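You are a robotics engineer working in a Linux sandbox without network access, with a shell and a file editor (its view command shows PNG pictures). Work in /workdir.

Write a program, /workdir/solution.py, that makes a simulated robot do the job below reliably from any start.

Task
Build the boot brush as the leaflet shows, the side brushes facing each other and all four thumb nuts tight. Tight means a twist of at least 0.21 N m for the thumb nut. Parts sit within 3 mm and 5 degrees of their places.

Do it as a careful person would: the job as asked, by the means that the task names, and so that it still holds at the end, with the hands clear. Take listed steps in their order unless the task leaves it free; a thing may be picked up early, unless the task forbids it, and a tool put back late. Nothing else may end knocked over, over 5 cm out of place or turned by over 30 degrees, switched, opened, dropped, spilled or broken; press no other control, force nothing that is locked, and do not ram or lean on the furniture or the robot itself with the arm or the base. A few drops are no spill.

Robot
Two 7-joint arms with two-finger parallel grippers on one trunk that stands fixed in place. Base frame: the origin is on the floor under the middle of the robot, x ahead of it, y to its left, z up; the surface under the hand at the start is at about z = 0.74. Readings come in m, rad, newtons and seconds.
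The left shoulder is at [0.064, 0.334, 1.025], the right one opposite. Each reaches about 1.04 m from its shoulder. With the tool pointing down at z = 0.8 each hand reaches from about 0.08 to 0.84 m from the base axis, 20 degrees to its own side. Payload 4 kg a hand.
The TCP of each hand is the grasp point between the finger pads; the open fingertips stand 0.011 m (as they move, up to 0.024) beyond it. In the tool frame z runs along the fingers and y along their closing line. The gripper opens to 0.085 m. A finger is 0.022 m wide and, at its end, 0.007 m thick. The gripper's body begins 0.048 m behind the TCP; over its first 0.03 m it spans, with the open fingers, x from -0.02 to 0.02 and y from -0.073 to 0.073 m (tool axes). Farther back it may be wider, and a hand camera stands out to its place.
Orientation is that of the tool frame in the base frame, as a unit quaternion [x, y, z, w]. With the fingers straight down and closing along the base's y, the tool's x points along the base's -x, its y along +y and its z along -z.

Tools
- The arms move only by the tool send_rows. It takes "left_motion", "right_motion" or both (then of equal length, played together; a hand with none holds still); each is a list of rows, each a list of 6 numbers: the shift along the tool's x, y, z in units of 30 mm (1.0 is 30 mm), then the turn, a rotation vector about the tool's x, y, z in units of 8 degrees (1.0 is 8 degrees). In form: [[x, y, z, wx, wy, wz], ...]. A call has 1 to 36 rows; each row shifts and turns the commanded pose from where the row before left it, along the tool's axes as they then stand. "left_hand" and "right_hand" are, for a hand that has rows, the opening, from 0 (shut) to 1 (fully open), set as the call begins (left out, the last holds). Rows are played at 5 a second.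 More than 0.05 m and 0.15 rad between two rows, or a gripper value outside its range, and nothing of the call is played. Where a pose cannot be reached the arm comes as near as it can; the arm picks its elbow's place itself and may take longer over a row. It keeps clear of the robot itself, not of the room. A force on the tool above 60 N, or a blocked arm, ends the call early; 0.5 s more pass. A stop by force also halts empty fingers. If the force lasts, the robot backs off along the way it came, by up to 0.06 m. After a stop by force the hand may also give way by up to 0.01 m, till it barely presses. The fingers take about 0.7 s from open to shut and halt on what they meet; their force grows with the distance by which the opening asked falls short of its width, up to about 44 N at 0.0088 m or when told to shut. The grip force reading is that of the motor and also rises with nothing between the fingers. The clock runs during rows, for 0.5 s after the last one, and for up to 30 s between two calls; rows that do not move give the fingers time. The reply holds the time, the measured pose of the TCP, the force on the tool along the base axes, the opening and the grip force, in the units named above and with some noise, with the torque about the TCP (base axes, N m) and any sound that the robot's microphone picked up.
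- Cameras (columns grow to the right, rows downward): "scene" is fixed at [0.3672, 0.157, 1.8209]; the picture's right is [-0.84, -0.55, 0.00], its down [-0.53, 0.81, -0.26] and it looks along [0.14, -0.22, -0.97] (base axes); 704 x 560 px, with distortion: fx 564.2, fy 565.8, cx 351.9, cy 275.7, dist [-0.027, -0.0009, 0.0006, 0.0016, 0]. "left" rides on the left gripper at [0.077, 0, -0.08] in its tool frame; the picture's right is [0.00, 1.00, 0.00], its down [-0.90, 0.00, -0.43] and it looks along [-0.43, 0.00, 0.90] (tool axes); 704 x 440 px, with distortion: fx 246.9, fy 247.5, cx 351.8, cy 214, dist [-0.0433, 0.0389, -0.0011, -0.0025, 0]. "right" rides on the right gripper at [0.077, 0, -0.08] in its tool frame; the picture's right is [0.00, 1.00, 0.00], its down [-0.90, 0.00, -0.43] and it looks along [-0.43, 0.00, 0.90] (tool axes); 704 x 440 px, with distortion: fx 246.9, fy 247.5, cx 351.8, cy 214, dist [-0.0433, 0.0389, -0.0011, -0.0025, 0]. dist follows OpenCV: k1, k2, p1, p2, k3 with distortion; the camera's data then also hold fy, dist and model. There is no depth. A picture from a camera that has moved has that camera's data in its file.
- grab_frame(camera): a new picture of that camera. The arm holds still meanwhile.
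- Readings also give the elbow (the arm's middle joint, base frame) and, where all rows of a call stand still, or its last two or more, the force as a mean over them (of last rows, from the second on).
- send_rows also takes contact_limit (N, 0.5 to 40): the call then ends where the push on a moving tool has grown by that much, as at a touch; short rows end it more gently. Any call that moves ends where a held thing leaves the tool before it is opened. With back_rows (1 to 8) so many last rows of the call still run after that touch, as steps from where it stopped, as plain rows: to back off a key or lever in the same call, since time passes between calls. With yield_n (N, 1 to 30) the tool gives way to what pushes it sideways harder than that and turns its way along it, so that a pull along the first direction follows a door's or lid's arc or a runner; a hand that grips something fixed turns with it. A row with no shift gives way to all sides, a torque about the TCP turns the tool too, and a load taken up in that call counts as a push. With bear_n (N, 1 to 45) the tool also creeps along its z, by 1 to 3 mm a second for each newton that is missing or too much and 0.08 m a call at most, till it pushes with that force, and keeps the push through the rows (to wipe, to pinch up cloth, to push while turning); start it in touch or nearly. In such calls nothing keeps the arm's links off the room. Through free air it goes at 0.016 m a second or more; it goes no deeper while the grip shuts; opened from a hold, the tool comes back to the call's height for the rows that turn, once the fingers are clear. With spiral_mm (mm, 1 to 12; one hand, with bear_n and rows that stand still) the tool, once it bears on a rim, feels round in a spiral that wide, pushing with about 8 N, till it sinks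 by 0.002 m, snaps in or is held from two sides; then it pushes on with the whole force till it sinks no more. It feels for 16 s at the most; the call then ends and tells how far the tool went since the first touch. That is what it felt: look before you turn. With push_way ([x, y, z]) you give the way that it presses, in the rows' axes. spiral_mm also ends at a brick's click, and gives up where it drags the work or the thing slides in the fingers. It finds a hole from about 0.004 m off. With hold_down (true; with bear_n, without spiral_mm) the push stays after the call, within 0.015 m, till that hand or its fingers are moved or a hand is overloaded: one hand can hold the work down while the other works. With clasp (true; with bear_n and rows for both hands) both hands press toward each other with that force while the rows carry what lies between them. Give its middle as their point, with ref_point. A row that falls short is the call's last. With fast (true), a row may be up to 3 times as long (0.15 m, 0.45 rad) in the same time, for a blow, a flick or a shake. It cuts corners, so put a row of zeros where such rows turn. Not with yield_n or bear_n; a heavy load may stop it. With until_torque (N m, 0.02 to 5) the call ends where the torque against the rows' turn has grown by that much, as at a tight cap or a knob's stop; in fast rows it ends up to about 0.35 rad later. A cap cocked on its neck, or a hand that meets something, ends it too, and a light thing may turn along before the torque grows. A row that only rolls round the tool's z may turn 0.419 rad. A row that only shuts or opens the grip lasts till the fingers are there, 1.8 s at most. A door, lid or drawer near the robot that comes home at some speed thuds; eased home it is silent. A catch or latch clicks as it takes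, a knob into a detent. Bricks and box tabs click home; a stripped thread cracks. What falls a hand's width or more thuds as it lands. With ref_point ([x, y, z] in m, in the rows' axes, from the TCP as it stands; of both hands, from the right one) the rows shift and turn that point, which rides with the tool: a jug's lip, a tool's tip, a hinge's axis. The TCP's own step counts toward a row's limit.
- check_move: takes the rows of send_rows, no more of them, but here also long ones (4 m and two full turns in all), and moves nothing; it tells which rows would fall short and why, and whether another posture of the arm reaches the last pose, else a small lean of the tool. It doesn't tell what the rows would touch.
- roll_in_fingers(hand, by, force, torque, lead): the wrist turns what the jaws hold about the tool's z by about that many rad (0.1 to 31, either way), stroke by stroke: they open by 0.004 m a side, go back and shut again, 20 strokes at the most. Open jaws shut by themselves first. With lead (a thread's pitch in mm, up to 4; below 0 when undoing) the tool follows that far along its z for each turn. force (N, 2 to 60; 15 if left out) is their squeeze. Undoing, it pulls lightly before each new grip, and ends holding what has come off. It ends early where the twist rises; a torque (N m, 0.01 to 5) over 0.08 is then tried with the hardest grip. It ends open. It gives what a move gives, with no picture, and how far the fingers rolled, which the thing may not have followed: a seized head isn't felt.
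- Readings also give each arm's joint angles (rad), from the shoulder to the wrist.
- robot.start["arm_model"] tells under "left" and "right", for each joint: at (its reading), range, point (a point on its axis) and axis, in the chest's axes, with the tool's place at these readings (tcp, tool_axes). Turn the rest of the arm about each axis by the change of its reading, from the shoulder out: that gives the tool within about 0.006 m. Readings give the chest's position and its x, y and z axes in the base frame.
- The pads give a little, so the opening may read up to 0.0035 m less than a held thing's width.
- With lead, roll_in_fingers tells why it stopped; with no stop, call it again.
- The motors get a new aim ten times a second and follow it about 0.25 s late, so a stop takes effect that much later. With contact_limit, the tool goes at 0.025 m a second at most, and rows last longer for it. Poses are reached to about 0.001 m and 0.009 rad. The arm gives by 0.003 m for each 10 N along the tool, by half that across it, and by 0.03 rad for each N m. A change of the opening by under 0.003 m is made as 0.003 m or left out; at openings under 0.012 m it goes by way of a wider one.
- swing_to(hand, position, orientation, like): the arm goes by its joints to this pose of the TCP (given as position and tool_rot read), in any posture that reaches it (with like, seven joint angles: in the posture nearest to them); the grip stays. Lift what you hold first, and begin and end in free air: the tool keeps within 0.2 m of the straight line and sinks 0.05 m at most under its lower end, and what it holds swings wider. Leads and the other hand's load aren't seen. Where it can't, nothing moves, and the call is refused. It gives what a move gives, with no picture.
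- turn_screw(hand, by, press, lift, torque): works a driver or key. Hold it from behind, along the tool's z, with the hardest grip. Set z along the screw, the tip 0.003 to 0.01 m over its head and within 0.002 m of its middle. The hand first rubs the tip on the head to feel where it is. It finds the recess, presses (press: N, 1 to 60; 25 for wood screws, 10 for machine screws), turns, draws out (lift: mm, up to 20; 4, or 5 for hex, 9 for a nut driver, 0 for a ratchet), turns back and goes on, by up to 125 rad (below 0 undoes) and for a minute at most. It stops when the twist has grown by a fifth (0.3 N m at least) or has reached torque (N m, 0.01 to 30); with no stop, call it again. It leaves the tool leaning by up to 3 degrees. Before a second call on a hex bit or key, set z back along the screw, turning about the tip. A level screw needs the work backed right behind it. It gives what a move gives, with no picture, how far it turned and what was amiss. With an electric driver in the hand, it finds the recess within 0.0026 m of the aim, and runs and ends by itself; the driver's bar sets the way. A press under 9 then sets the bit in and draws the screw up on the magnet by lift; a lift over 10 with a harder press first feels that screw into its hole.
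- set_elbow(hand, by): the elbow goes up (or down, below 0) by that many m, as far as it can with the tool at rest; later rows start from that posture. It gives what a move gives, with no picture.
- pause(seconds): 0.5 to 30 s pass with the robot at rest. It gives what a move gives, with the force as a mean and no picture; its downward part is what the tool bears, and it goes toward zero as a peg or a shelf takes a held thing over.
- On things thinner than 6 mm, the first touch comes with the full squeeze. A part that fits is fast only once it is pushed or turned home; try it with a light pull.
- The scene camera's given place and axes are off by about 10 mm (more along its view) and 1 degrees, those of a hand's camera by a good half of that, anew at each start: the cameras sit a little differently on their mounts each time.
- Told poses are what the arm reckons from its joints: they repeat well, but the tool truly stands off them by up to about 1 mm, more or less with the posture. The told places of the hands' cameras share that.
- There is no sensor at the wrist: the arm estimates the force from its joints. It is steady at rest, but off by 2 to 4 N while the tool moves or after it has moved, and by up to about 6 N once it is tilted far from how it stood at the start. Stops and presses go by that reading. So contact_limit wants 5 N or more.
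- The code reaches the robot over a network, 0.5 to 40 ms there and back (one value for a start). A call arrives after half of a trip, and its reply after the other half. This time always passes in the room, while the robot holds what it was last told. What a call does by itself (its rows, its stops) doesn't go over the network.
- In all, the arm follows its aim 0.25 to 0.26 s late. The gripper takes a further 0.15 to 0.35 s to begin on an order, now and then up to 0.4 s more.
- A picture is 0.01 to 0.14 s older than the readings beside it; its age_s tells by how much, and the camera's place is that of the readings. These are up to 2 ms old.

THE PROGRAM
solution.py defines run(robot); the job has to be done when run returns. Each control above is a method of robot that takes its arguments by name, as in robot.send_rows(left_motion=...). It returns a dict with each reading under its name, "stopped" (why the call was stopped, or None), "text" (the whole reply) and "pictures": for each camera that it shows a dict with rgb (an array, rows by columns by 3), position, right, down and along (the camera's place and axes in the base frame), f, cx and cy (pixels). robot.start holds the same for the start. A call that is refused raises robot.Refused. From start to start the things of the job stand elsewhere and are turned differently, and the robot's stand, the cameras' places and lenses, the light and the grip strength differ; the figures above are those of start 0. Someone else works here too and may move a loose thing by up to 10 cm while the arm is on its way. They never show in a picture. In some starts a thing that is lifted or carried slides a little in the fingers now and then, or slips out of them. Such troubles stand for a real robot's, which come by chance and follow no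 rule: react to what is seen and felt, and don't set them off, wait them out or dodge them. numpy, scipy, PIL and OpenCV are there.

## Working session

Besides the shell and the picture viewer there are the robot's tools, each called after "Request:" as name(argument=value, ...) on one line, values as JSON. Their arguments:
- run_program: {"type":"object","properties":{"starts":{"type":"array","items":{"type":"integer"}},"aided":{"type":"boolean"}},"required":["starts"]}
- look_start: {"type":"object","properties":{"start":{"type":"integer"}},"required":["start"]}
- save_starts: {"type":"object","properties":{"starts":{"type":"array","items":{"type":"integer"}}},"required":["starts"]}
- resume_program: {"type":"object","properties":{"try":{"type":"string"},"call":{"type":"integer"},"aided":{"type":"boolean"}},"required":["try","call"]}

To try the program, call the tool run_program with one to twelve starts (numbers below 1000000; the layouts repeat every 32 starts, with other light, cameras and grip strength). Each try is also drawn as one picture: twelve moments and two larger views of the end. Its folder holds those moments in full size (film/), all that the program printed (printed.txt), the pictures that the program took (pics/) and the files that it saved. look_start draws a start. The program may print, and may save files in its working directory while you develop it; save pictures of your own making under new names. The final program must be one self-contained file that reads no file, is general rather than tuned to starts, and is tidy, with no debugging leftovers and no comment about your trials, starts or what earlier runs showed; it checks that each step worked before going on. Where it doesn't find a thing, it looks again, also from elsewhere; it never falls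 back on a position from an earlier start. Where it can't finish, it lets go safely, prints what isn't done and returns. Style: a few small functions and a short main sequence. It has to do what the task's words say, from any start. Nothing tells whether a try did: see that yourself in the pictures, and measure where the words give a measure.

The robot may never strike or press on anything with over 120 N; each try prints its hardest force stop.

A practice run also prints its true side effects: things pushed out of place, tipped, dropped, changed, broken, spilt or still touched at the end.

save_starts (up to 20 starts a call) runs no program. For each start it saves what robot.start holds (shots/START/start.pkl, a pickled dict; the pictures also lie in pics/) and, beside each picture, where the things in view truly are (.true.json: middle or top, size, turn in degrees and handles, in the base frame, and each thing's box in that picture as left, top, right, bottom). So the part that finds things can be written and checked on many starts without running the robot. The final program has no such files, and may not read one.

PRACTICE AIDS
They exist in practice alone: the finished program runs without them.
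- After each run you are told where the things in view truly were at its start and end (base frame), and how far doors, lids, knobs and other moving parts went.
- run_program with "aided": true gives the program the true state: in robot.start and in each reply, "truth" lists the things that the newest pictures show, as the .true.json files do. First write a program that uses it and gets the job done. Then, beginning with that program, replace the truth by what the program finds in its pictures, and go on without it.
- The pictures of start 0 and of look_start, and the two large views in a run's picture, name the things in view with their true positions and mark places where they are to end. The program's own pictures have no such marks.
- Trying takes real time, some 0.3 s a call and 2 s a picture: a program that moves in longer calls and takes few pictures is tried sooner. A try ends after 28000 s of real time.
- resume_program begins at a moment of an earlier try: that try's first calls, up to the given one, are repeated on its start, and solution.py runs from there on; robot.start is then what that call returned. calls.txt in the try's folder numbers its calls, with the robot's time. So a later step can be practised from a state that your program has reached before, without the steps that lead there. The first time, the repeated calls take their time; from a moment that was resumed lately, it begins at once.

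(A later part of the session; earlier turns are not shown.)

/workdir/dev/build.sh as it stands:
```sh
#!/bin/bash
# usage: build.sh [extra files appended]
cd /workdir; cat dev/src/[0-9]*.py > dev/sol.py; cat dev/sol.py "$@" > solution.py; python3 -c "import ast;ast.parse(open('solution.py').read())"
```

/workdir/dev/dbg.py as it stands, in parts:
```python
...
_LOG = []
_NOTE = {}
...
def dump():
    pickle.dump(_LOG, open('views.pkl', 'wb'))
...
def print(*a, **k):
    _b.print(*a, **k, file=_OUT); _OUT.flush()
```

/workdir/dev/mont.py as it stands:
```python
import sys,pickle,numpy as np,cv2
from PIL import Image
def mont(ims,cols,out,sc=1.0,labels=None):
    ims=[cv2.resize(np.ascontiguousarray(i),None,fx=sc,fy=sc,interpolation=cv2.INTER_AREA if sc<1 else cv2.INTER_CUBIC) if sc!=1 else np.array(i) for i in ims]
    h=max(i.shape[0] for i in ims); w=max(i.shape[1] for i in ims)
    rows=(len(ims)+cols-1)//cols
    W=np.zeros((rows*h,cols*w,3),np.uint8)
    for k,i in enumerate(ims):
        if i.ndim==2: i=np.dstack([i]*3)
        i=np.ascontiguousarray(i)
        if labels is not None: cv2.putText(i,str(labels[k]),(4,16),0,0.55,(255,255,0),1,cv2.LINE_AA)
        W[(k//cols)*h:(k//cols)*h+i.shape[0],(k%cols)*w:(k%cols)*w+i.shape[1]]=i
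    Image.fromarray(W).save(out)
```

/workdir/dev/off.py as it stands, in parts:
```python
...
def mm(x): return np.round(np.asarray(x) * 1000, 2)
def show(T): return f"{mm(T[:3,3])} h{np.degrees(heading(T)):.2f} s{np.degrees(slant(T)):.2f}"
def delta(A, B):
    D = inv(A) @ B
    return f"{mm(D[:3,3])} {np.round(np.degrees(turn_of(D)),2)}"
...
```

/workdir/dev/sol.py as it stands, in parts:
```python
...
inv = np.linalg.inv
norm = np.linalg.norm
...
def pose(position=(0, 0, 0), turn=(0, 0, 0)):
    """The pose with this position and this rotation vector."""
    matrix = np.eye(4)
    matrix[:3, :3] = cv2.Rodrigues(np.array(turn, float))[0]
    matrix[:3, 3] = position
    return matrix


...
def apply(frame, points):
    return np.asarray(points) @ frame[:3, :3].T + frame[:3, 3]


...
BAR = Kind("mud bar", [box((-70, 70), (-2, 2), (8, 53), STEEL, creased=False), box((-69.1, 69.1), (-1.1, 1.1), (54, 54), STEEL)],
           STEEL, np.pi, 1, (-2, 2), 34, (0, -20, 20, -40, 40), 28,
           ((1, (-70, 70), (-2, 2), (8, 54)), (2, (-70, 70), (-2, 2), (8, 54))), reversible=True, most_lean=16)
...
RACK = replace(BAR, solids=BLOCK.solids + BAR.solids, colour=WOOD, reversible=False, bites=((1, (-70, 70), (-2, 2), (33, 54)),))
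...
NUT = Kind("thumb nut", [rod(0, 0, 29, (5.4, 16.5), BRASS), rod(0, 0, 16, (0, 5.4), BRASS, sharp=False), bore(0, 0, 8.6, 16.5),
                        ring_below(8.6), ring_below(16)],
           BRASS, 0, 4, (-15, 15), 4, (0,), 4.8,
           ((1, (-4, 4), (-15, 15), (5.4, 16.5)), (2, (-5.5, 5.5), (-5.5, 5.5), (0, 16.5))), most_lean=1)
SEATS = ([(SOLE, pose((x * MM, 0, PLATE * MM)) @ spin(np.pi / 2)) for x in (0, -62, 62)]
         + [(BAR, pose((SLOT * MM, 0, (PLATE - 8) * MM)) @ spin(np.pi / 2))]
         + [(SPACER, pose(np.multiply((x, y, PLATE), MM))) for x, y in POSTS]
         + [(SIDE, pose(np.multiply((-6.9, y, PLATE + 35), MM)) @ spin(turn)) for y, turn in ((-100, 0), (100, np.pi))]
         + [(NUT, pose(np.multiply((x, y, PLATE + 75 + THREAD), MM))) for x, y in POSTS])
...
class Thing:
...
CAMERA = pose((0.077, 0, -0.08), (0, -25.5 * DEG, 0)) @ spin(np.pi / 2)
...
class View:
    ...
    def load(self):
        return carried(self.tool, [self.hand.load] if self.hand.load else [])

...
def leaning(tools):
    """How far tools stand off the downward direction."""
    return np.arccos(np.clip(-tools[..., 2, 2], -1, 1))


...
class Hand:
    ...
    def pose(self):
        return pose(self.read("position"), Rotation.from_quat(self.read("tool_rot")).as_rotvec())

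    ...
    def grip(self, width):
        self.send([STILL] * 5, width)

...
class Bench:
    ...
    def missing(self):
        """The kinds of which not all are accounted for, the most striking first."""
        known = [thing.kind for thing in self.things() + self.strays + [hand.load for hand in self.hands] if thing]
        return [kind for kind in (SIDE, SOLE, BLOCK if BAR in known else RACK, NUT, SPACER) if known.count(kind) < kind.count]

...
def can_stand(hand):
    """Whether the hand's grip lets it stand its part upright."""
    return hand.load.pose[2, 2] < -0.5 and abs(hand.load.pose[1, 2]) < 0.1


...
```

```bash
cd /workdir; cat dev/src/70_job.py; cat dev/dbg.py dev/trace.py dev/drop.py dev/short.py
```

```text
# ---------------------------------------------------------------- bringing the base within reach

PIN_OPENING = 24 * MM
OVERSHOOT = 10 * MM


def seats_in_reach(hands, base):
    """Whether a hand that points straight down gets to every seat that needs it so."""
    for kind, seat in SEATS:
        grips, costs = upright_grips(kind)
        tools = kind.alike(pose((4 * MM, 0, 0)) @ base @ seat)[None] @ grips[costs == 0][:, None]
        if kind in (SOLE, BAR, NUT) and not any((hand.reaches(tools) & hand.reaches(raised(tools, (kind.entry + 11) * MM))).any()
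                                                for hand in hands):
            return False
    return True


def shift_for_base(bench):
    """A small shift that brings all seats within reach, over table that is as free as can be."""
    taken = widened(heights_of(bench.loose), 6 * MM) > TABLE + MM
    plate = apply(bench.base.pose, BASE.solids[0].corners)

    def cost(shift):
        swept = np.zeros(GRID, np.uint8)
        swept[cells(np.r_[plate, plate + shift + OVERSHOOT * unit(shift)])] = 1
        return norm(shift) + MM * (taken & (outline_of(swept) > 0)).sum()

    shifts = np.array(list(product(np.arange(-0.15, 0, 0.005), np.arange(-0.1, 0.101, 0.01), [0])))
    for shift in sorted(shifts, key=cost):
        if seats_in_reach(bench.hands, pose(shift) @ bench.base.pose):
            return shift + OVERSHOOT * unit(shift)
    raise Setback("the base cannot be brought within reach")


def pin_grip(bench, shift):
    """A hand and its pose round a pin that leads the base's middle along the shift, with the fingers closing that way."""
    base, room = bench.base, Room(bench.heights())
    pins = apply(base.pose, [(x * MM, y * MM, (PLATE + 3) * MM + fingertip(6 * MM)) for x, y in PINS])
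    leads = unit((pins - base.middle)[:, :2]) @ unit(shift[:2])
    tools = np.array([tool_at(pin, np.arctan2(shift[1], shift[0]) + turn) for pin in pins for turn in (np.pi / 2, -np.pi / 2)])
    costs = room.tightness(tools, hand_points(PIN_OPENING)) - 3 * np.repeat(leads, 2)
    costs = np.array([np.where(hand.reaches(tools) & hand.reaches(pose(shift) @ tools), costs + hand.strain(tools), np.inf)
                      for hand in bench.hands])
    if costs.min() == np.inf:
        raise Setback("no pin of the base is within reach")
    side, best = np.unravel_index(costs.argmin(), costs.shape)
    return bench.hands[side], tools[best]


def draw_base_near(bench):
    """Slides the base nearer by one of its pins if a seat is out of reach. Tells whether all are within reach now."""
    before = bench.base.pose
    if seats_in_reach(bench.hands, before):
        return True
    shift = shift_for_base(bench)
    hand, tool = pin_grip(bench, shift)
    bench.call(hand)
    hand.travel(hand.aloft(tool), PIN_OPENING)
    if not bench.place_base(hand.look(), before) or not is_near(before, bench.base.pose, 5 * MM, 3 * DEG):
        raise Setback("the base is not where it was")
    if hand.move(tool, contact_limit=10):
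        raise Setback("the fingers did not get down round the base's pin")
    hand.grip(0)
    hand.move(pose(shift) @ tool, stride=4 * MM)
    hand.grip(PIN_OPENING)
    hand.rise()
    bench.base.pose = pose(shift) @ before
    if not any(bench.place_base(view, bench.base.pose) for view in bench.views_round(bench.base.middle, 0.17)):
        raise Setback("the base is not to be seen after its move")
    return False


# ---------------------------------------------------------------- taking parts and putting them down

NEARBY = np.array([1.5 * MM] * 3 + [2 * DEG] * 3)


def shows(bench, view, part, others):
    """Whether the picture shows the part where it should be."""
    kind, pivot = part.kind, part.pose @ pose(part.kind.middle)
    frame, edges = fit_edges([view], kind, part.pose, NEARBY * (1, 1, 1, 1, 1, kind.period > 0), pivot, others, (4, 2.5, 1.5))
    return edges > 0.45 and kind.coincides(frame, part.pose, 4 * MM, 6 * DEG)


def confirm(bench, view, part):
    """Makes sure that a loose part is where it is thought to be."""
    bench.observe(view)
    if part in bench.loose and not shows(bench, view, part, bench.things(but=part)):
        bench.strays.append(bench.lift_out(part))
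    if part not in bench.loose:
        raise Setback(f"the {part.kind.name} is not where it should be")


def choose_plan(bench, kind, seat):
    """The best plan for the next move: to right a fallen part, to fit a part, or to stand it where it is handier."""
    def best(parts, goal=None):
        rooms = [Room(bench.heights(but=part)) for part in parts]
        return cheapest(plan_for(hand, part, room, goal) for part, room in zip(parts, rooms) for hand in bench.hands)

    parts = [thing for thing in bench.loose if thing.kind.name == kind.name and thing.upright]
    plan = best([thing for thing in bench.loose if not thing.upright]) or best(parts, bench.base.pose @ seat) or best(parts)
    if not plan:
        raise Setback(f"no {kind.name} is found that a hand can take")
    return plan


def approach(bench, plan):
    """Brings the open hand over the part till a picture shows it right below. Gives the plan for that place."""
    hand, part = plan.hand, plan.part
    bench.call(hand)
    hover, opening = hand.aloft(plan.hover), FULL_OPENING
    for _ in range(5):
        hand.travel(hover, opening)
        confirm(bench, hand.look(), part)
        plan = plan_for(hand, part, Room(bench.heights(but=part)), plan.goal)
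        if not plan:
            raise Setback(f"the {part.kind.name} cannot be taken as planned")
        if is_near(hand.pose, plan.hover, 7 * MM, 20 * DEG) and opening == plan.width + 2 * plan.gap:
            return plan
        hover, opening = plan.hover, plan.width + 2 * plan.gap
        hand.grip(opening)
    raise Setback(f"the {part.kind.name} does not keep still")


def take(bench, plan):
    hand = plan.hand
    hand.move(plan.hover)
    part = bench.lift_out(plan.part)
    if not hand.move(plan.pick, contact_limit=10):
        hand.seize(Thing(part.kind, inv(plan.grip)), plan.width, plan.gap)
    if not hand.load:
        hand.move(plan.hover)
        bench.strays.append(part)
        raise Setback(f"the fingers missed the {part.kind.name}")


def hand_over(giver, taker, frame, grip):
    """Passes the held part to the other hand, which takes it so that it can stand it upright."""
    kind, given, taken = giver.load.kind, frame @ inv(giver.load.pose), frame @ grip
    giver.travel(given @ BACK)
    taker.travel(taken @ BACK, kind.width + 2 * PICK_GAP)
    try:
        giver.move(given, stride=20 * MM)
        taker.move(taken @ pose((0, 0, -45 * MM)))
        if is_near(giver.pose, given, 3 * MM, 2 * DEG) and not taker.move(taken, contact_limit=10):
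            taker.seize(Thing(kind, inv(grip)), kind.width, PICK_GAP)
        if not taker.load:
            raise Setback(f"the other hand missed the {kind.name}")
        giver.release(PICK_GAP)
    finally:
        for hand in sorted((giver, taker), key=lambda hand: hand.load is not None):
            hand.move(hand.pose @ BACK, stride=20 * MM)


def resting_poses(bench, hand, attitude):
    """The poses at free places, with this side of it down, in which the hand can set its part down; the handiest first."""
    kind = hand.load.kind
    centred = pose((*-apply(attitude, kind.middle)[:2], 0)) @ attitude
    frames = np.array([pose((*place, 0), (0, 0, angle)) @ centred
                       for place, angle in product(bench.free_places(kind)[:80], np.arange(12) * np.pi / 6)]).reshape(-1, 4, 4)
    costs = best_tools(hand, (frames @ inv(hand.load.pose))[:, None], hand_points(hand.width + 2 * PLACE_GAP) - (0, 0, 2 * MM),
                       Room(bench.heights()), LIFT)[1] + 0.0005 * np.arange(len(frames))
    return list(frames[costs.argsort()[:(costs < np.inf).sum()]])


def can_stand(hand):
    """Whether the hand's grip lets it stand its part upright."""
    return hand.load.pose[2, 2] < -0.5 and abs(hand.load.pose[1, 2]) < 0.1


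def resting_pose(bench, hand):
    """Where the held part is best set down: upright and so that a hand can fit it from there, else as it hangs."""
    kind, room = hand.load.kind, Room(bench.heights())
    goal = bench.base.pose @ next(seat for number, (wanted, seat) in enumerate(SEATS) if wanted is kind and number not in bench.fitted)
    frames = resting_poses(bench, hand, laid_flat(kind, np.eye(4))) if can_stand(hand) else []
    for frame in frames[:120]:
        if any(plan_upright(other, Thing(kind, frame), room, goal) for other in bench.hands):
            return frame
    frames = frames or resting_poses(bench, hand, laid_flat(kind, DOWN @ hand.load.pose))
    if not frames:
        raise Setback(f"there is no room to set the {kind.name} down")
    return frames[0]


def put_down(bench, hand):
    """Sets the held part down on the table, and makes sure that it stays there."""
    kind, frame = hand.load.kind, resting_pose(bench, hand)
    part, target = Thing(kind, tidied(kind, frame)), frame @ inv(hand.load.pose)
    bench.call(hand)
    hand.travel(raised(target, 30 * MM))
    hand.move(raised(target, -10 * MM), stride=3 * MM, contact_limit=7)
    hand.release()
    hand.move(raised(hand.pose, LIFT), stride=10 * MM)
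    bench.loose.append(part)
    confirm(bench, hand.look(), part)


def stand_up(bench, hand):
    """Sets the held part down; where its grip does not let it stand upright, the other hand takes it over first."""
    meeting = None if can_stand(hand) else plan_meeting(hand, bench.other(hand))
    if meeting:
        hand_over(hand, bench.other(hand), *meeting)
    put_down(bench, bench.other(hand) if meeting else hand)


# ---------------------------------------------------------------- fitting parts

IN_HAND = np.array([1.5 * MM, 0.5 * MM, 1.5 * MM, 0.3 * DEG, 0.3 * DEG, 0.5 * DEG])
BASE_ROUGH = np.array([2.5 * MM, 2.5 * MM, 1 * MM, 0.1 * DEG, 0.1 * DEG, 0.7 * DEG])
BASE_FINE = np.array([1 * MM, 1 * MM, 0.7 * MM, 0.1 * DEG, 0.1 * DEG, 0.3 * DEG])
ON_POST = np.array([0.5 * MM, 0.5 * MM, 5 * MM, 0, 0, 0])
TWIST = 0.35
PITCH = 1.25


def check_load(view):
    """Finds how the part truly sits in the fingers; it may have slid along their faces."""
    load, frame = view.hand.load, view.load[0].pose
    if load.kind is BAR:
        frame = frame @ pose((bar_slide(view, frame), 0, 0))
    else:
        slides = [view.tool[:3, :3] @ (x * MM, 0, z * MM) for x, z in product(np.arange(-9, 9.1, 0.6), repeat=2)]
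        frame, edges = fit_edges([view], load.kind, best_shift(view, load.kind, frame, slides), IN_HAND, view.tool, reaches=(2, 1.5))
        if 0 < edges < 0.4:
            raise Setback(f"the {load.kind.name} does not sit in the fingers as it should")
    load.pose = inv(view.tool) @ frame


def refit_base(bench, view, base, seat, spread, reaches):
    """The base's pose as this picture shows it, near the seat above all."""
    others = carried(base, bench.fitted.values()) + bench.loose + view.load
    base, edges = fit_edges([view], BASE, base, spread, pose((base @ seat)[:3, 3]), others, reaches)
    if edges < 0.4:
        raise Setback("the base is not where it was")
    return base


def aim(bench, hand, base, seat, spread, reaches):
    """Fits the held part and the base to one picture. Gives the base's pose as this hand sees it from here."""
    view = hand.look()
    check_load(view)
    return refit_base(bench, view, base, seat, spread, reaches)


def press_down(hand, target):
    """Lowers the held part till it bears on something. Gives how far it stays above the target."""
    hand.move(raised(target, -10 * MM), stride=3 * MM, contact_limit=8 if hand.load.kind is NUT else 16)
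    return hand.pose[2, 3] - target[2, 3]


def press_home(hand, target):
    """Lowers the held part onto its pins, posts or slots, and feels for them if it lands on top. Tells whether it went home."""
    home = min(0.55 * hand.load.kind.entry, 10) * MM
    hand.move(raised(target, (hand.load.kind.entry + 8) * MM))
    if press_down(hand, target) < home:
        return True
    if hand.load.kind is BAR:
        return False
    hand.send([STILL] * 5, bear_n=12, spiral_mm=4, push_way=(-hand.pose[2, :3]).tolist())
    return press_down(hand, raised(hand.pose, target[2, 3] - hand.pose[2, 3])) < home


def insert(bench, plan, number):
    """Puts the held part on its seat, and makes sure that it stays there."""
    hand, base, (kind, seat) = plan.hand, bench.base.pose, SEATS[number]
    seat = min(kind.alike(seat), key=lambda frame: norm(turn_of(inv(base @ frame) @ plan.goal)))
    hand.travel(hand.aloft(raised(base @ seat @ plan.grip, (kind.entry + 30) * MM)))
    base = aim(bench, hand, base, seat, BASE_ROUGH, (5, 3, 1.5))
    bench.base.pose = levelled(base, TABLE)
    for _ in range(1 if kind is BAR else 2):
        hand.travel(raised(base @ seat @ inv(hand.load.pose), (kind.entry + 11) * MM))
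        base = aim(bench, hand, base, seat, BASE_FINE, (2.5, 1.5))
        if press_home(hand, base @ seat @ inv(hand.load.pose)):
            break
    else:
        raise Setback(f"the {kind.name} does not go home")
    hand.release()
    hand.rise()
    view, part = hand.look(), Thing(kind, base @ seat)
    if not shows(bench, view, part, bench.things()):
        bench.strays.append(part)
        raise Setback(f"the {kind.name} is not seen on its seat")
    bench.fitted[number] = Thing(kind, seat)


def nut_height(bench, hand, number):
    """Looks at a nut on its post. Gives its pose as this hand sees it, and how far it has yet to go down."""
    view, nut, seat = hand.look(), bench.fitted.pop(number), SEATS[number][1]
    bench.fitted[number] = nut
    base = refit_base(bench, view, bench.base.pose, seat, BASE_ROUGH, (5, 3, 1.5))
    others = carried(base, [part for part in bench.fitted.values() if part is not nut])
    frame, edges = max((fit_edges([view], NUT, raised(base @ seat, -share * THREAD * MM), ON_POST, others=others, reaches=(3, 1.5))
                        for share in (0, 0.5, 1)), key=lambda fit: fit[1])
    if edges < 0.45:
        bench.strays.append(Thing(NUT, base @ bench.fitted.pop(number).pose))
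        raise Setback("a thumb nut is not seen on its post")
    nut.pose = raised(seat, (inv(base @ seat) @ frame)[2, 3])
    return base @ nut.pose, nut.pose[2, 3] - seat[2, 3] + THREAD * MM


def tighten(bench, number):
    """Turns a nut down its post till the twist has risen. Tells whether it has, with the nut down on the side brush."""
    nut, room = Thing(NUT, bench.base.pose @ bench.fitted[number].pose), Room(bench.heights())
    plans = [plan for hand in bench.hands if (plan := plan_upright(hand, nut, room, raised(nut.pose, 15 * MM)))]
    if not plans:
        raise Setback("a thumb nut is out of reach")
    plan = min(plans, key=lambda plan: norm(plan.hand.pose[:3, 3] - nut.middle))
    hand = plan.hand
    bench.call(hand)
    hand.travel(raised(plan.pick, 35 * MM), NUT.width + 2 * PLACE_GAP)
    if hand.move(nut_height(bench, hand, number)[0] @ inv(nut.pose) @ plan.pick, contact_limit=10):
        raise Setback("the fingers did not get down round the thumb nut")
    for _ in range(5):
        hand.reading = hand.robot.roll_in_fingers(hand=hand.side, by=31, torque=TWIST, lead=PITCH)
        if hand.reading["stopped"]:
            break
    risen = "twist" in (hand.reading["stopped"] or "")
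    hand.move(raised(hand.pose, 40 * MM))
    return nut_height(bench, hand, number)[1] < 2.5 * MM and risen


def fit_part(bench, number):
    """Makes the next move toward having a part fast on this seat. Tells whether it is."""
    kind, seat = SEATS[number]
    if number in bench.fitted:
        return kind is not NUT or tighten(bench, number)
    plan = approach(bench, choose_plan(bench, kind, seat))
    take(bench, plan)
    if plan.goal is None:
        stand_up(bench, plan.hand)
    else:
        insert(bench, plan, number)
    return False


# ---------------------------------------------------------------- the job

TRIES = 14


def free_hands(bench):
    """Lifts the hands clear and sets down whatever they hold."""
    for hand in bench.hands:
        if hand.pose[2, 3] < 1:
            hand.rise()
        if hand.load:
            bench.place_base(hand.look(), bench.base.pose)
            put_down(bench, hand)


def recover(bench):
    """Frees the hands after a setback and looks for whatever is no longer accounted for."""
    free_hands(bench)
    bench.strays += [hand.lost for hand in bench.hands if hand.lost]
    for hand in bench.hands:
        hand.lost = None
    if bench.table.any():
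        if not any(bench.place_base(view, bench.base.pose) for view in bench.views_round(bench.base.middle, 0.2)):
            any(map(bench.place_base, bench.views_from(LOOKOUTS)))
        bench.search()


def persist(bench, step, *arguments):
    """Repeats a step till it tells that it is done; after a setback, things are first put in order."""
    in_order = True
    for _ in range(TRIES):
        try:
            if not in_order:
                recover(bench)
            in_order = True
            if step(bench, *arguments):
                return True
        except (Setback, bench.hands[0].robot.Refused) as setback:
            print(f"Setback: {setback}.")
            in_order = False
    return False


def withdraw(bench):
    """Lets go safely and takes both hands aside."""
    free_hands(bench)
    for hand in bench.hands:
        hand.park()
    return True


def run(robot):
    bench = Bench(robot)
    undone = list(range(len(SEATS)))
    if persist(bench, Bench.survey) and persist(bench, draw_base_near):
        while undone and persist(bench, fit_part, undone[0]):
            undone.pop(0)
    persist(bench, withdraw)
    print(f"Not fitted or not tight: {', '.join(SEATS[number][0].name for number in undone)}." if undone else "The boot brush is built.")
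# ---- development harness (not part of the final program)
import pickle, time as _time, traceback as _tb
np.set_printoptions(precision=4, suppress=True, linewidth=200)
_LOG = []
_NOTE = {}
_view_init = View.__init__
def _logged(self, hand, picture, *a, **k):
    _view_init(self, hand, picture, *a, **k)
    import sys
    fr = sys._getframe(1); names = []
    while fr and len(names) < 4:
        names.append(fr.f_code.co_name); fr = fr.f_back
    self.index = len(_LOG)
    _LOG.append(dict(side=hand.side, reading={k: v for k, v in hand.reading.items() if k not in ('pictures', 'arm_model', 'text', 'truth')},
                     picture={k: v for k, v in picture.items() if k != 'rgb'}, png=cv2.imencode('.webp', picture['rgb'], [cv2.IMWRITE_WEBP_QUALITY, 101])[1].tobytes(),
                     mount=hand.mount.copy(), where='<'.join(names), note=dict(_NOTE), truth=_NOTE.get('truth')))
View.__init__ = _logged
def dump():
    pickle.dump(_LOG, open('views.pkl', 'wb'))
def mm(x): return np.round(np.asarray(x) * 1000, 2)
def show(T): return f"{mm(T[:3,3])} h{np.degrees(heading(T)):.2f} s{np.degrees(slant(T)):.2f}"
def delta(A, B):
    D = inv(A) @ B
    return f"{mm(D[:3,3])} {np.round(np.degrees(turn_of(D)),2)}"
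import builtins as _b
_OUT = open('log.txt', 'w')
def print(*a, **k):
    _b.print(*a, **k, file=_OUT); _OUT.flush()
# ---- development tracing
import functools as _ft
class _Proxy:
    def __init__(s, robot): s._r=robot; s.start=robot.start; s.Refused=robot.Refused; s.n=0
    def __getattr__(s, name):
        f=getattr(s._r, name)
        def call(**k):
            r=f(**k); s.n+=1
            if name!='check_move' and 'time' in r: _NOTE['time']=r['time']
            if r.get('truth') is not None and name=='grab_frame': _NOTE['truth']=r['truth']
            if name in ('grab_frame','check_move','pause'): return r
            side='left' if ('left_motion' in k or k.get('hand')=='left') else 'right'
            opts={a:(round(b,3) if isinstance(b,float) else b) for a,b in k.items() if not a.endswith('_motion') and a not in ('push_way','position','orientation','like','hand')}
            extra=r['text'].split('\n')[0][:160] if (name!='send_rows' or 'spiral_mm' in k) else ''
            print(f"    #{s.n} t{r['time']:.0f} {side[0]} {name if name!='send_rows' else len(k[side+'_motion'])} {opts or ''} p{np.round(np.array(r[side+'_position'])*1000,1)} w{r[side+'_width']*1000:.1f} F{np.round(r[side+'_force'],1)}", ('STOP '+r['stopped'][:50]) if r['stopped'] else '', r.get('sound') or '', r.get('fingers rolled',''), r[side+'_joint angles'] if name=='swing_to' else '', [x for x in r['text'].split('\n') if 'ound' in x and 'round' not in x] or '')
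            return r
        return call
_TN={'sole brush':'sole brush','mud bar':'mud bar','spacer':'post spacer','side brush':'side brush','thumb nut':'thumb nut','base':'boot brush base','bar block':'bar block'}
def _true(thing):
    c=[t for t in (_NOTE.get('truth') or []) if t['name']==_TN[thing.kind.name]]
    if not c: return 'no truth'
    m=apply(thing.pose,(BAR if thing.kind is RACK else thing.kind).middle)
    t=min(c,key=lambda t:norm(np.array(t['centre'])-m))
    return f"true-est {mm(np.array(t['centre'])-m)} yaw {t.get('yaw')} tilt {t.get('tilt')}"
def _wrap(name, before=None, after=None, owner=None):
    space=globals()
    f=getattr(owner,name) if owner else space[name]
    @_ft.wraps(f)
    def g(*a,**k):
        t0=_time.process_time()
        b=before(*a,**k) if before else None
        try: r=f(*a,**k)
        except Setback as e:
            print(f"  {name} SETBACK {e}"); raise
        if after: print(f"  {name} [v{len(_LOG)-1} cpu{_time.process_time()-t0:.1f}]", after(r,b,*a,**k))
        return r
    setattr(owner,name,g) if owner else space.__setitem__(name,g)
def _plan(p): return f"{p.hand.side} {p.part.kind.name} at {show(p.part.pose)} lean {np.degrees(slant(p.grip@DOWN)):.0f} off {mm(p.grip[:3,3])} seating {p.seating} goal {show(p.goal)} cost {p.cost:.2f}"
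_fit_edges=fit_edges
def fit_edges(*a,**k):
    r=_fit_edges(*a,**k); _NOTE['edges']=round(float(r[1]),2); return r
def _things(b): return ''.join(f"\n      {t.kind.name} {show(t.pose)}" for t in [b.base]+b.loose)
_wrap('survey',after=lambda r,b,s:_things(s)+f" missing {[k.name for k in s.missing()]} foreign {s.foreign.sum()}",owner=Bench)
_wrap('calibrate',after=lambda r,b,s,h:f"{h.side} {delta(CAMERA,h.mount)} base {show(s.base.pose)}",owner=Bench)
_wrap('observe',before=lambda s,v:[(t,t.pose) for t in s.loose],after=lambda r,b,s,v:f"{len(s.loose)}"+''.join(f" GONE {t.kind.name} {show(p)}" for t,p in b if t not in s.loose)+''.join(f" NEW {t.kind.name} {show(t.pose)}" for t in s.loose if t not in [x for x,_ in b])+''.join(f" MOVED {t.kind.name} {delta(p,t.pose)}" for t,p in b if norm(t.pose[:3,3]-p[:3,3])>.005),owner=Bench)
_wrap('choose_plan',after=lambda r,b,*a:_plan(r))
_wrap('approach',after=lambda r,b,*a:_plan(r)+' '+_true(r.part))
_wrap('check_load',before=lambda v,*a:v.hand.load.pose,after=lambda r,b,v,*a:f"{v.hand.load.kind.name} slid(tool axes) {delta(np.eye(4),v.hand.load.pose@inv(b))} edges {_NOTE.get('edges')} "+_true(v.load[0]))
_wrap('refit_base',after=lambda r,b,bench,view,base,seat,*a:f"seat moved {delta(base@seat,r@seat)} edges {_NOTE['edges']}")
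_wrap('press_down',after=lambda r,b,*a:f"above {r*1000:.1f}")
def _cs(bench,view,base,part):
    _LOG[view.index]['seat']=(base,part.kind.name,part.pose,[(t.kind.name,t.pose) for t in bench.fitted])
_wrap('check_seat',before=_cs,after=lambda r,b,bench,view,base,part:f"{r} "+_true(Thing(part.kind,base@part.pose)))
_wrap('draw_base_near',after=lambda r,b,bench:show(bench.base.pose))
_wrap('fit_part',before=lambda b,k,s:print(f"== {k.name} {mm(s[:3,3])}"))
_wrap('recover',before=lambda b,*a:print("== recover"))
_run=run
def run(robot):
    t0=_time.time()
    try: _run(_Proxy(robot))
    except Exception: print(_tb.format_exc()); _b.print("EXC")
    finally:
        print('END sim',_NOTE.get('time'),'real',_time.time()-t0); dump()
def tighten(hand, grip): pass
def find_fallen(bench, hand, lost):
    print("FALLEN", lost.kind.name, show(lost.pose), "base", show(bench.base.pose))
    hand.rise()
    views = ring(bench, hand, lost.middle)
    note_state(bench, views, lost)
    name={'spacer':'post spacer'}.get(lost.kind.name,lost.kind.name)
    known=[t.middle for t in bench.things() if t.kind.name==lost.kind.name]+_DROPPED
    c=[t for v in views for t in _LOG[v.index]['truth'] if t['name']==name and all(norm(np.array(t['centre'])-k)>.008 for k in known)]
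    print("   now", c[:1], mm(np.array(c[0]['centre'])-lost.middle) if c else '')
    for v in views: _LOG[v.index]['fall']['truth']=c[0] if c else None
    if c: _DROPPED.append(np.array(c[0]['centre']))
    raise Dropped()
class Dropped(Exception): pass
_DROPPED=[]
def run(robot):
    rng=np.random.default_rng(int(abs(robot.start['left_joint angles'][0])*1e3+robot.start['pictures']['left']['f']*100))
    n=[0,1,2,3,3,4,6,8,9,10,10,11][rng.integers(12)]; print("N",n)
    bench=Bench(robot); bench.survey(); bench.search()
    while not seats_in_reach(bench.hands,bench.base.pose): draw_base_near(bench)
    try:
        for kind,seat in SEATS[:n]: fit_part(bench,kind,seat)
    except Dropped: n+=1
    rest=SEATS[n:]; order=sorted(range(len(rest)),key=lambda k:([x[0] for x in rest[:k]].count(rest[k][0]),k))[:7]
    for k in order:
        kind,seat=rest[k]
        try:
            plan=approach(bench,choose_plan(bench,kind,seat)); take(bench,plan); hand=plan.hand
            goal=raised(plan.goal@plan.grip,(kind.entry+11)*MM if plan.seating else 25*MM)
            rows=hand.rows(hand.route(goal),25*MM); cut=int(rng.uniform(.25,1.1)*len(rows))
            hand.send(rows[:cut])
            lost=carried(hand.pose,[hand.load])[0]; hand.load=None
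            ahead=[[*r[:2],0,*r[3:]] for r in rows[cut:cut+3]]
            hand.send(ahead+[STILL]*8,hand.width+8*MM)
            find_fallen(bench,hand,lost)
        except Dropped: pass
        except Setback as e:
            print("Setback:",e)
            try: recover(bench)
            except Dropped: pass
def tighten(hand, grip):
    hand.move(raised(grip, 7 * MM))
    hand.reading = hand.robot.roll_in_fingers(hand=hand.side, by=3, torque=TWIST, lead=PITCH)
```

```bash
cd /workdir; cat > dev/trace.py <<'EOF'
# ---- development tracing
import functools as _ft
class _Proxy:
    def __init__(s, robot): s._r=robot; s.start=robot.start; s.Refused=robot.Refused; s.n=0
    def __getattr__(s, name):
        f=getattr(s._r, name)
        def call(**k):
            r=f(**k); s.n+=1
            if name!='check_move' and 'time' in r: _NOTE['time']=r['time']
            if r.get('truth') is not None and name=='grab_frame': _NOTE['truth']=r['truth']
            if name in ('grab_frame','check_move','pause'): return r
            side='left' if ('left_motion' in k or k.get('hand')=='left') else 'right'
            opts={a:(round(b,3) if isinstance(b,float) else b) for a,b in k.items() if not a.endswith('_motion') and a not in ('push_way','position','orientation','like','hand')}
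            print(f"    #{s.n} t{r['time']:.0f} {side[0]} {name if name!='send_rows' else len(k[side+'_motion'])} {opts or ''} p{np.round(np.array(r[side+'_position'])*1000,1)} w{r[side+'_width']*1000:.1f} F{np.round(r[side+'_force'],1)}", ('STOP '+r['stopped'][:60]) if r['stopped'] else '', r.get('sound') or '', r.get('fingers rolled',''), r[side+'_joint angles'] if name=='swing_to' else '', [x for x in r['text'].split('\n') if 'ound' in x and 'round' not in x] or '')
            return r
        return call
_TN={'sole brush':'sole brush','mud bar':'mud bar','spacer':'post spacer','side brush':'side brush','thumb nut':'thumb nut','base':'boot brush base','bar block':'bar block'}
def _true(thing):
    c=[t for t in (_NOTE.get('truth') or []) if t['name']==_TN[thing.kind.name]]
    if not c: return 'no truth'
    m=apply(thing.pose,(BAR if thing.kind is RACK else thing.kind).middle)
    t=min(c,key=lambda t:norm(np.array(t['centre'])-m))
    return f"true-est {mm(np.array(t['centre'])-m)} yaw {t.get('yaw')} tilt {t.get('tilt')}"
def _wrap(name, before=None, after=None, owner=None):
    space=globals()
    f=getattr(owner,name) if owner else space[name]
    @_ft.wraps(f)
    def g(*a,**k):
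        t0=_time.process_time()
        b=before(*a,**k) if before else None
        try: r=f(*a,**k)
        except Setback as e:
            print(f"  {name} SETBACK {e}"); raise
        if after: print(f"  {name} [v{len(_LOG)-1} cpu{_time.process_time()-t0:.1f}]", after(r,b,*a,**k))
        return r
    setattr(owner,name,g) if owner else space.__setitem__(name,g)
def _plan(p): return f"{p.hand.side} {p.part.kind.name} at {show(p.part.pose)} lean {np.degrees(leaning(p.grip)):.0f}/{np.degrees(leaning(p.pick)):.0f} off {mm(p.grip[:3,3])} w{p.width*1000:.0f}+{p.gap*1000:.0f} goal {show(p.goal) if p.goal is not None else None} cost {p.cost:.2f}"
_fit_edges=fit_edges
def fit_edges(*a,**k):
    r=_fit_edges(*a,**k); _NOTE['edges']=round(float(r[1]),2); _FIT[0]=r[0]; return r
_FIT=[None]
def _things(b): return ''.join(f"\n      {t.kind.name} {show(t.pose)}" for t in [b.base]+b.loose)
def _state(bench): return dict(base=bench.base.pose.copy(),fitted={n:(t.kind.name,t.pose) for n,t in bench.fitted.items()},loose=[('rack' if t.kind is RACK else t.kind.name,t.pose) for t in bench.loose],strays=[(t.kind.name,t.pose) for t in bench.strays])
_wrap('survey',after=lambda r,b,s:_things(s)+f" missing {[k.name for k in s.missing()]} foreign {s.foreign.sum()}",owner=Bench)
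_wrap('calibrate',after=lambda r,b,s,h:f"{h.side} {delta(CAMERA,h.mount)} base {show(s.base.pose)}",owner=Bench)
_wrap('place_base',before=lambda s,v,g=None:g,after=lambda r,b,s,v,g=None:f"{r} edges {_NOTE.get('edges')} {delta(b,s.base.pose) if b is not None else ''}",owner=Bench)
_wrap('observe',before=lambda s,v:[(t,t.pose) for t in s.loose],after=lambda r,b,s,v:f"{len(s.loose)}"+''.join(f" GONE {t.kind.name} {show(p)}" for t,p in b if t not in s.loose)+''.join(f" NEW {t.kind.name} {show(t.pose)}" for t in s.loose if t not in [x for x,_ in b])+''.join(f" MOVED {t.kind.name} {delta(p,t.pose)}" for t,p in b if norm(t.pose[:3,3]-p[:3,3])>.005),owner=Bench)
def _td(s,stray,place):
    print("  track_down",stray.kind.name,show(stray.pose),'at',mm(place)); _NOTE['track']=dict(_state(s),kind=stray.kind.name,pose=stray.pose,place=place,first=len(_LOG))
    return len(s.fitted)
_wrap('track_down',before=_td,after=lambda r,b,s,stray,place:f"{r} fitted {b}->{len(s.fitted)}",owner=Bench)
_wrap('locate',after=lambda r,b,traces,kind,*a:None if r is None else f"{kind.name} {show(r)} foot {Thing(kind,r).foot*1000:.1f} upright {Thing(kind,r).upright} "+_true(Thing(kind,r)))
_wrap('choose_plan',after=lambda r,b,*a:_plan(r))
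_wrap('approach',after=lambda r,b,*a:_plan(r)+' '+_true(r.part))
def _sh(bench,view,part,others):
    _LOG[view.index]['shows']=dict(_state(bench),kind='rack' if part.kind is RACK else part.kind.name,pose=part.pose)
_wrap('shows',before=_sh,after=lambda r,b,bench,view,part,others:f"{r} {part.kind.name} edges {_NOTE['edges']} {delta(part.pose,_FIT[0])} "+_true(part))
_wrap('check_load',before=lambda v,*a:v.hand.load.pose,after=lambda r,b,v,*a:f"{v.hand.load.kind.name} slid(tool axes) {delta(np.eye(4),v.hand.load.pose@inv(b))} edges {_NOTE.get('edges')} "+_true(v.load[0]))
_wrap('refit_base',after=lambda r,b,bench,view,base,seat,*a:f"seat moved {delta(base@seat,r@seat)} edges {_NOTE['edges']}")
_wrap('press_down',after=lambda r,b,*a:f"above {r*1000:.1f}")
_wrap('nut_height',after=lambda r,b,bench,hand,n:f"to go {r[1]*1000:.1f} edges {_NOTE['edges']} "+_true(Thing(NUT,r[0])))
_wrap('plan_meeting',after=lambda r,b,g,t:None if r is None else f"{show(r[0])} giver {show(r[0]@inv(g.load.pose))} taker {show(r[0]@r[1])}")
_wrap('resting_pose',after=lambda r,b,bench,hand:f"{show(r)} can_stand {can_stand(hand)}")
_wrap('draw_base_near',after=lambda r,b,bench:show(bench.base.pose))
_wrap('fit_part',before=lambda b,n:print(f"== {n} {SEATS[n][0].name}{' (fitted)' if n in b.fitted else ''}"))
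_wrap('recover',before=lambda b,*a:print("== recover"))
_run=run
def run(robot):
    t0=_time.time()
    try: _run(_Proxy(robot))
    except Exception: print(_tb.format_exc()); _b.print("EXC")
    finally:
        print('END sim',_NOTE.get('time'),'real',_time.time()-t0); dump()
EOF
bash dev/build.sh dev/dbg.py dev/trace.py; python3 -c "
import importlib.util,os
os.chdir('/tmp')
s=importlib.util.spec_from_file_location('s','/workdir/solution.py'); m=importlib.util.module_from_spec(s); import sys; sys.modules['s']=m; s.loader.exec_module(m); print('ok')"; cat dev/off.py; python3 -m pyflakes dev/sol.py 2>&1 | head
```

```text
ok
import sys,pickle,time; sys.path.insert(0,'/workdir/dev')
import numpy as np, cv2
from sol import *
import sol
from mont import mont
from truth import things as true_things, start
np.set_printoptions(precision=4, suppress=True, linewidth=200)
class Rob:
    def __init__(s,st): s.start=st
def overlay(view,things,sc=2,others=True,gr=False,win=None):
    im=cv2.resize(view.rgb.astype(np.uint8),None,fx=sc,fy=sc,interpolation=cv2.INTER_CUBIC)
    if gr:
        cs=cv2.findContours(cv2.resize((view.without(margin=0)==0).astype(np.uint8),None,fx=sc,fy=sc,interpolation=cv2.INTER_NEAREST),cv2.RETR_LIST,cv2.CHAIN_APPROX_NONE)[0]; cv2.drawContours(im,cs,-1,(255,255,0),1)
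    for t in things:
        e,p,n=edges_in_sight(view,t.kind,t.pose,[o for o in things if o is not t] if others else [])
        for q in p: cv2.circle(im,tuple((((q+.5)*sc-.5)*16).astype(int)),12 if sc<4 else 20,(255,0,0),-1,cv2.LINE_AA,4)
    if win is not None:
        c,r=win; x,y=((np.array(c)+.5)*sc).astype(int); r=np.broadcast_to(r,2)
        im=cv2.warpAffine(im,np.float32([[1,0,r[0]-x],[0,1,r[1]-y]]),(int(2*r[0]),int(2*r[1])))
    return im
PAL=np.array([[90,0,90],[60,100,200],[0,140,0],[230,180,120],[200,60,0],[0,0,0],[255,255,255],[255,230,0],[128,128,128],[50,50,50]],np.uint8)
class FakeHand(Hand):
    def __init__(s,e,mount=None):
        s.side=e['side']; s.reading=e['reading']; s.mount=e['mount'] if mount is None else mount; s.sign=1 if s.side=='left' else -1
        s.shoulder=np.array([0.064,0.334*s.sign,1.025]); s.load=None
def load(run):
    import glob
    d=glob.glob(f'/workdir/runs/{int(run):03d}_*')[0] if str(run).isdigit() else run
    L=pickle.load(open(d+'/views.pkl','rb')); V=[]
    return L
def mkview(e,mount=None):
    pic=dict(e['picture']); pic['rgb']=cv2.imdecode(np.frombuffer(e['png'],np.uint8),1)
    v=View(FakeHand(e,mount),pic); v.e=e; return v
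def mm(x): return np.round(np.asarray(x) * 1000, 2)
def show(T): return f"{mm(T[:3,3])} h{np.degrees(heading(T)):.2f} s{np.degrees(slant(T)):.2f}"
def delta(A, B):
    D = inv(A) @ B
    return f"{mm(D[:3,3])} {np.round(np.degrees(turn_of(D)),2)}"
KINDS={'boot brush base':BASE,'sole brush':SOLE,'mud bar':BAR,'post spacer':SPACER,'side brush':SIDE,'thumb nut':NUT,'bar block':BLOCK}
def from_truth(t):
    k=KINDS[t['name']]; yaw=np.radians(t['yaw']+{BASE:90,SIDE:-90,BLOCK:90}.get(k,0)); f=spin(yaw)
    f[:2,3]=np.array(t['centre'][:2])-apply(f,k.middle)[:2]; f[2,3]=t['foot_top_z'][0]-(.008 if k is BAR else 0); return Thing(k,k.resting(np.array(t['centre']),yaw,-6) if k is SIDE and t['tilt']==6 else f)
def layout(s):
    th=[from_truth(t) for t in true_things(s) if t['name'] in KINDS and t['name']!='bar block']
    th+=[Thing(BLOCK,t.pose) for t in th if t.kind is BAR]
    return th
BYNAME={k.name:k for k in (BASE,SOLE,BAR,BLOCK,SPACER,SIDE,NUT)}
import glob
def views_of(d):
    L=pickle.load(open(d+'/views.pkl','rb')); M={e['side']:e['final_mount'] for e in L if 'final_mount' in e}
    return [mkview(e,M.get(e['side'])) for e in L]
def survey_dirs(): return sorted(glob.glob('/workdir/runs/019*')+glob.glob('/workdir/runs/020*'))
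def racked(s):
    th=layout(s%32)
    return [Thing(RACK,t.pose) if t.kind is BLOCK else t for t in th if t.kind is not BAR]
def err(kind,a,b):
    d=norm((apply(a,kind.middle)-apply(b,kind.middle))[:2])*1000
    r=abs(wrap((heading(a)-heading(b))*2*np.pi/kind.period))*kind.period/2/np.pi/DEG if kind.period else 0
    return d,r
def view_of(d,k):
    L=pickle.load(open(d+'/views.pkl','rb')); M={e['side']:e['final_mount'] for e in L if 'final_mount' in e}
    return mkview(L[k],M.get(L[k]['side']))
def true_of(e,kind):
    n={'spacer':'post spacer','base':'boot brush base'}.get(kind.name,kind.name)
    return [t for t in e['truth'] if t['name']==n]
def true_thing(e,kind,near):
    t=min(true_of(e,kind),key=lambda t:norm(np.array(t['centre'])-near)); k=BAR if kind is RACK else kind
    f=spin(np.radians(t['yaw']+{BASE:90,SIDE:-90,BLOCK:90}.get(k,0))); f[:3,3]=np.array(t['centre'])-apply(f,k.middle); return Thing(kind,f),t
python3.13: No module named pyflakes
```

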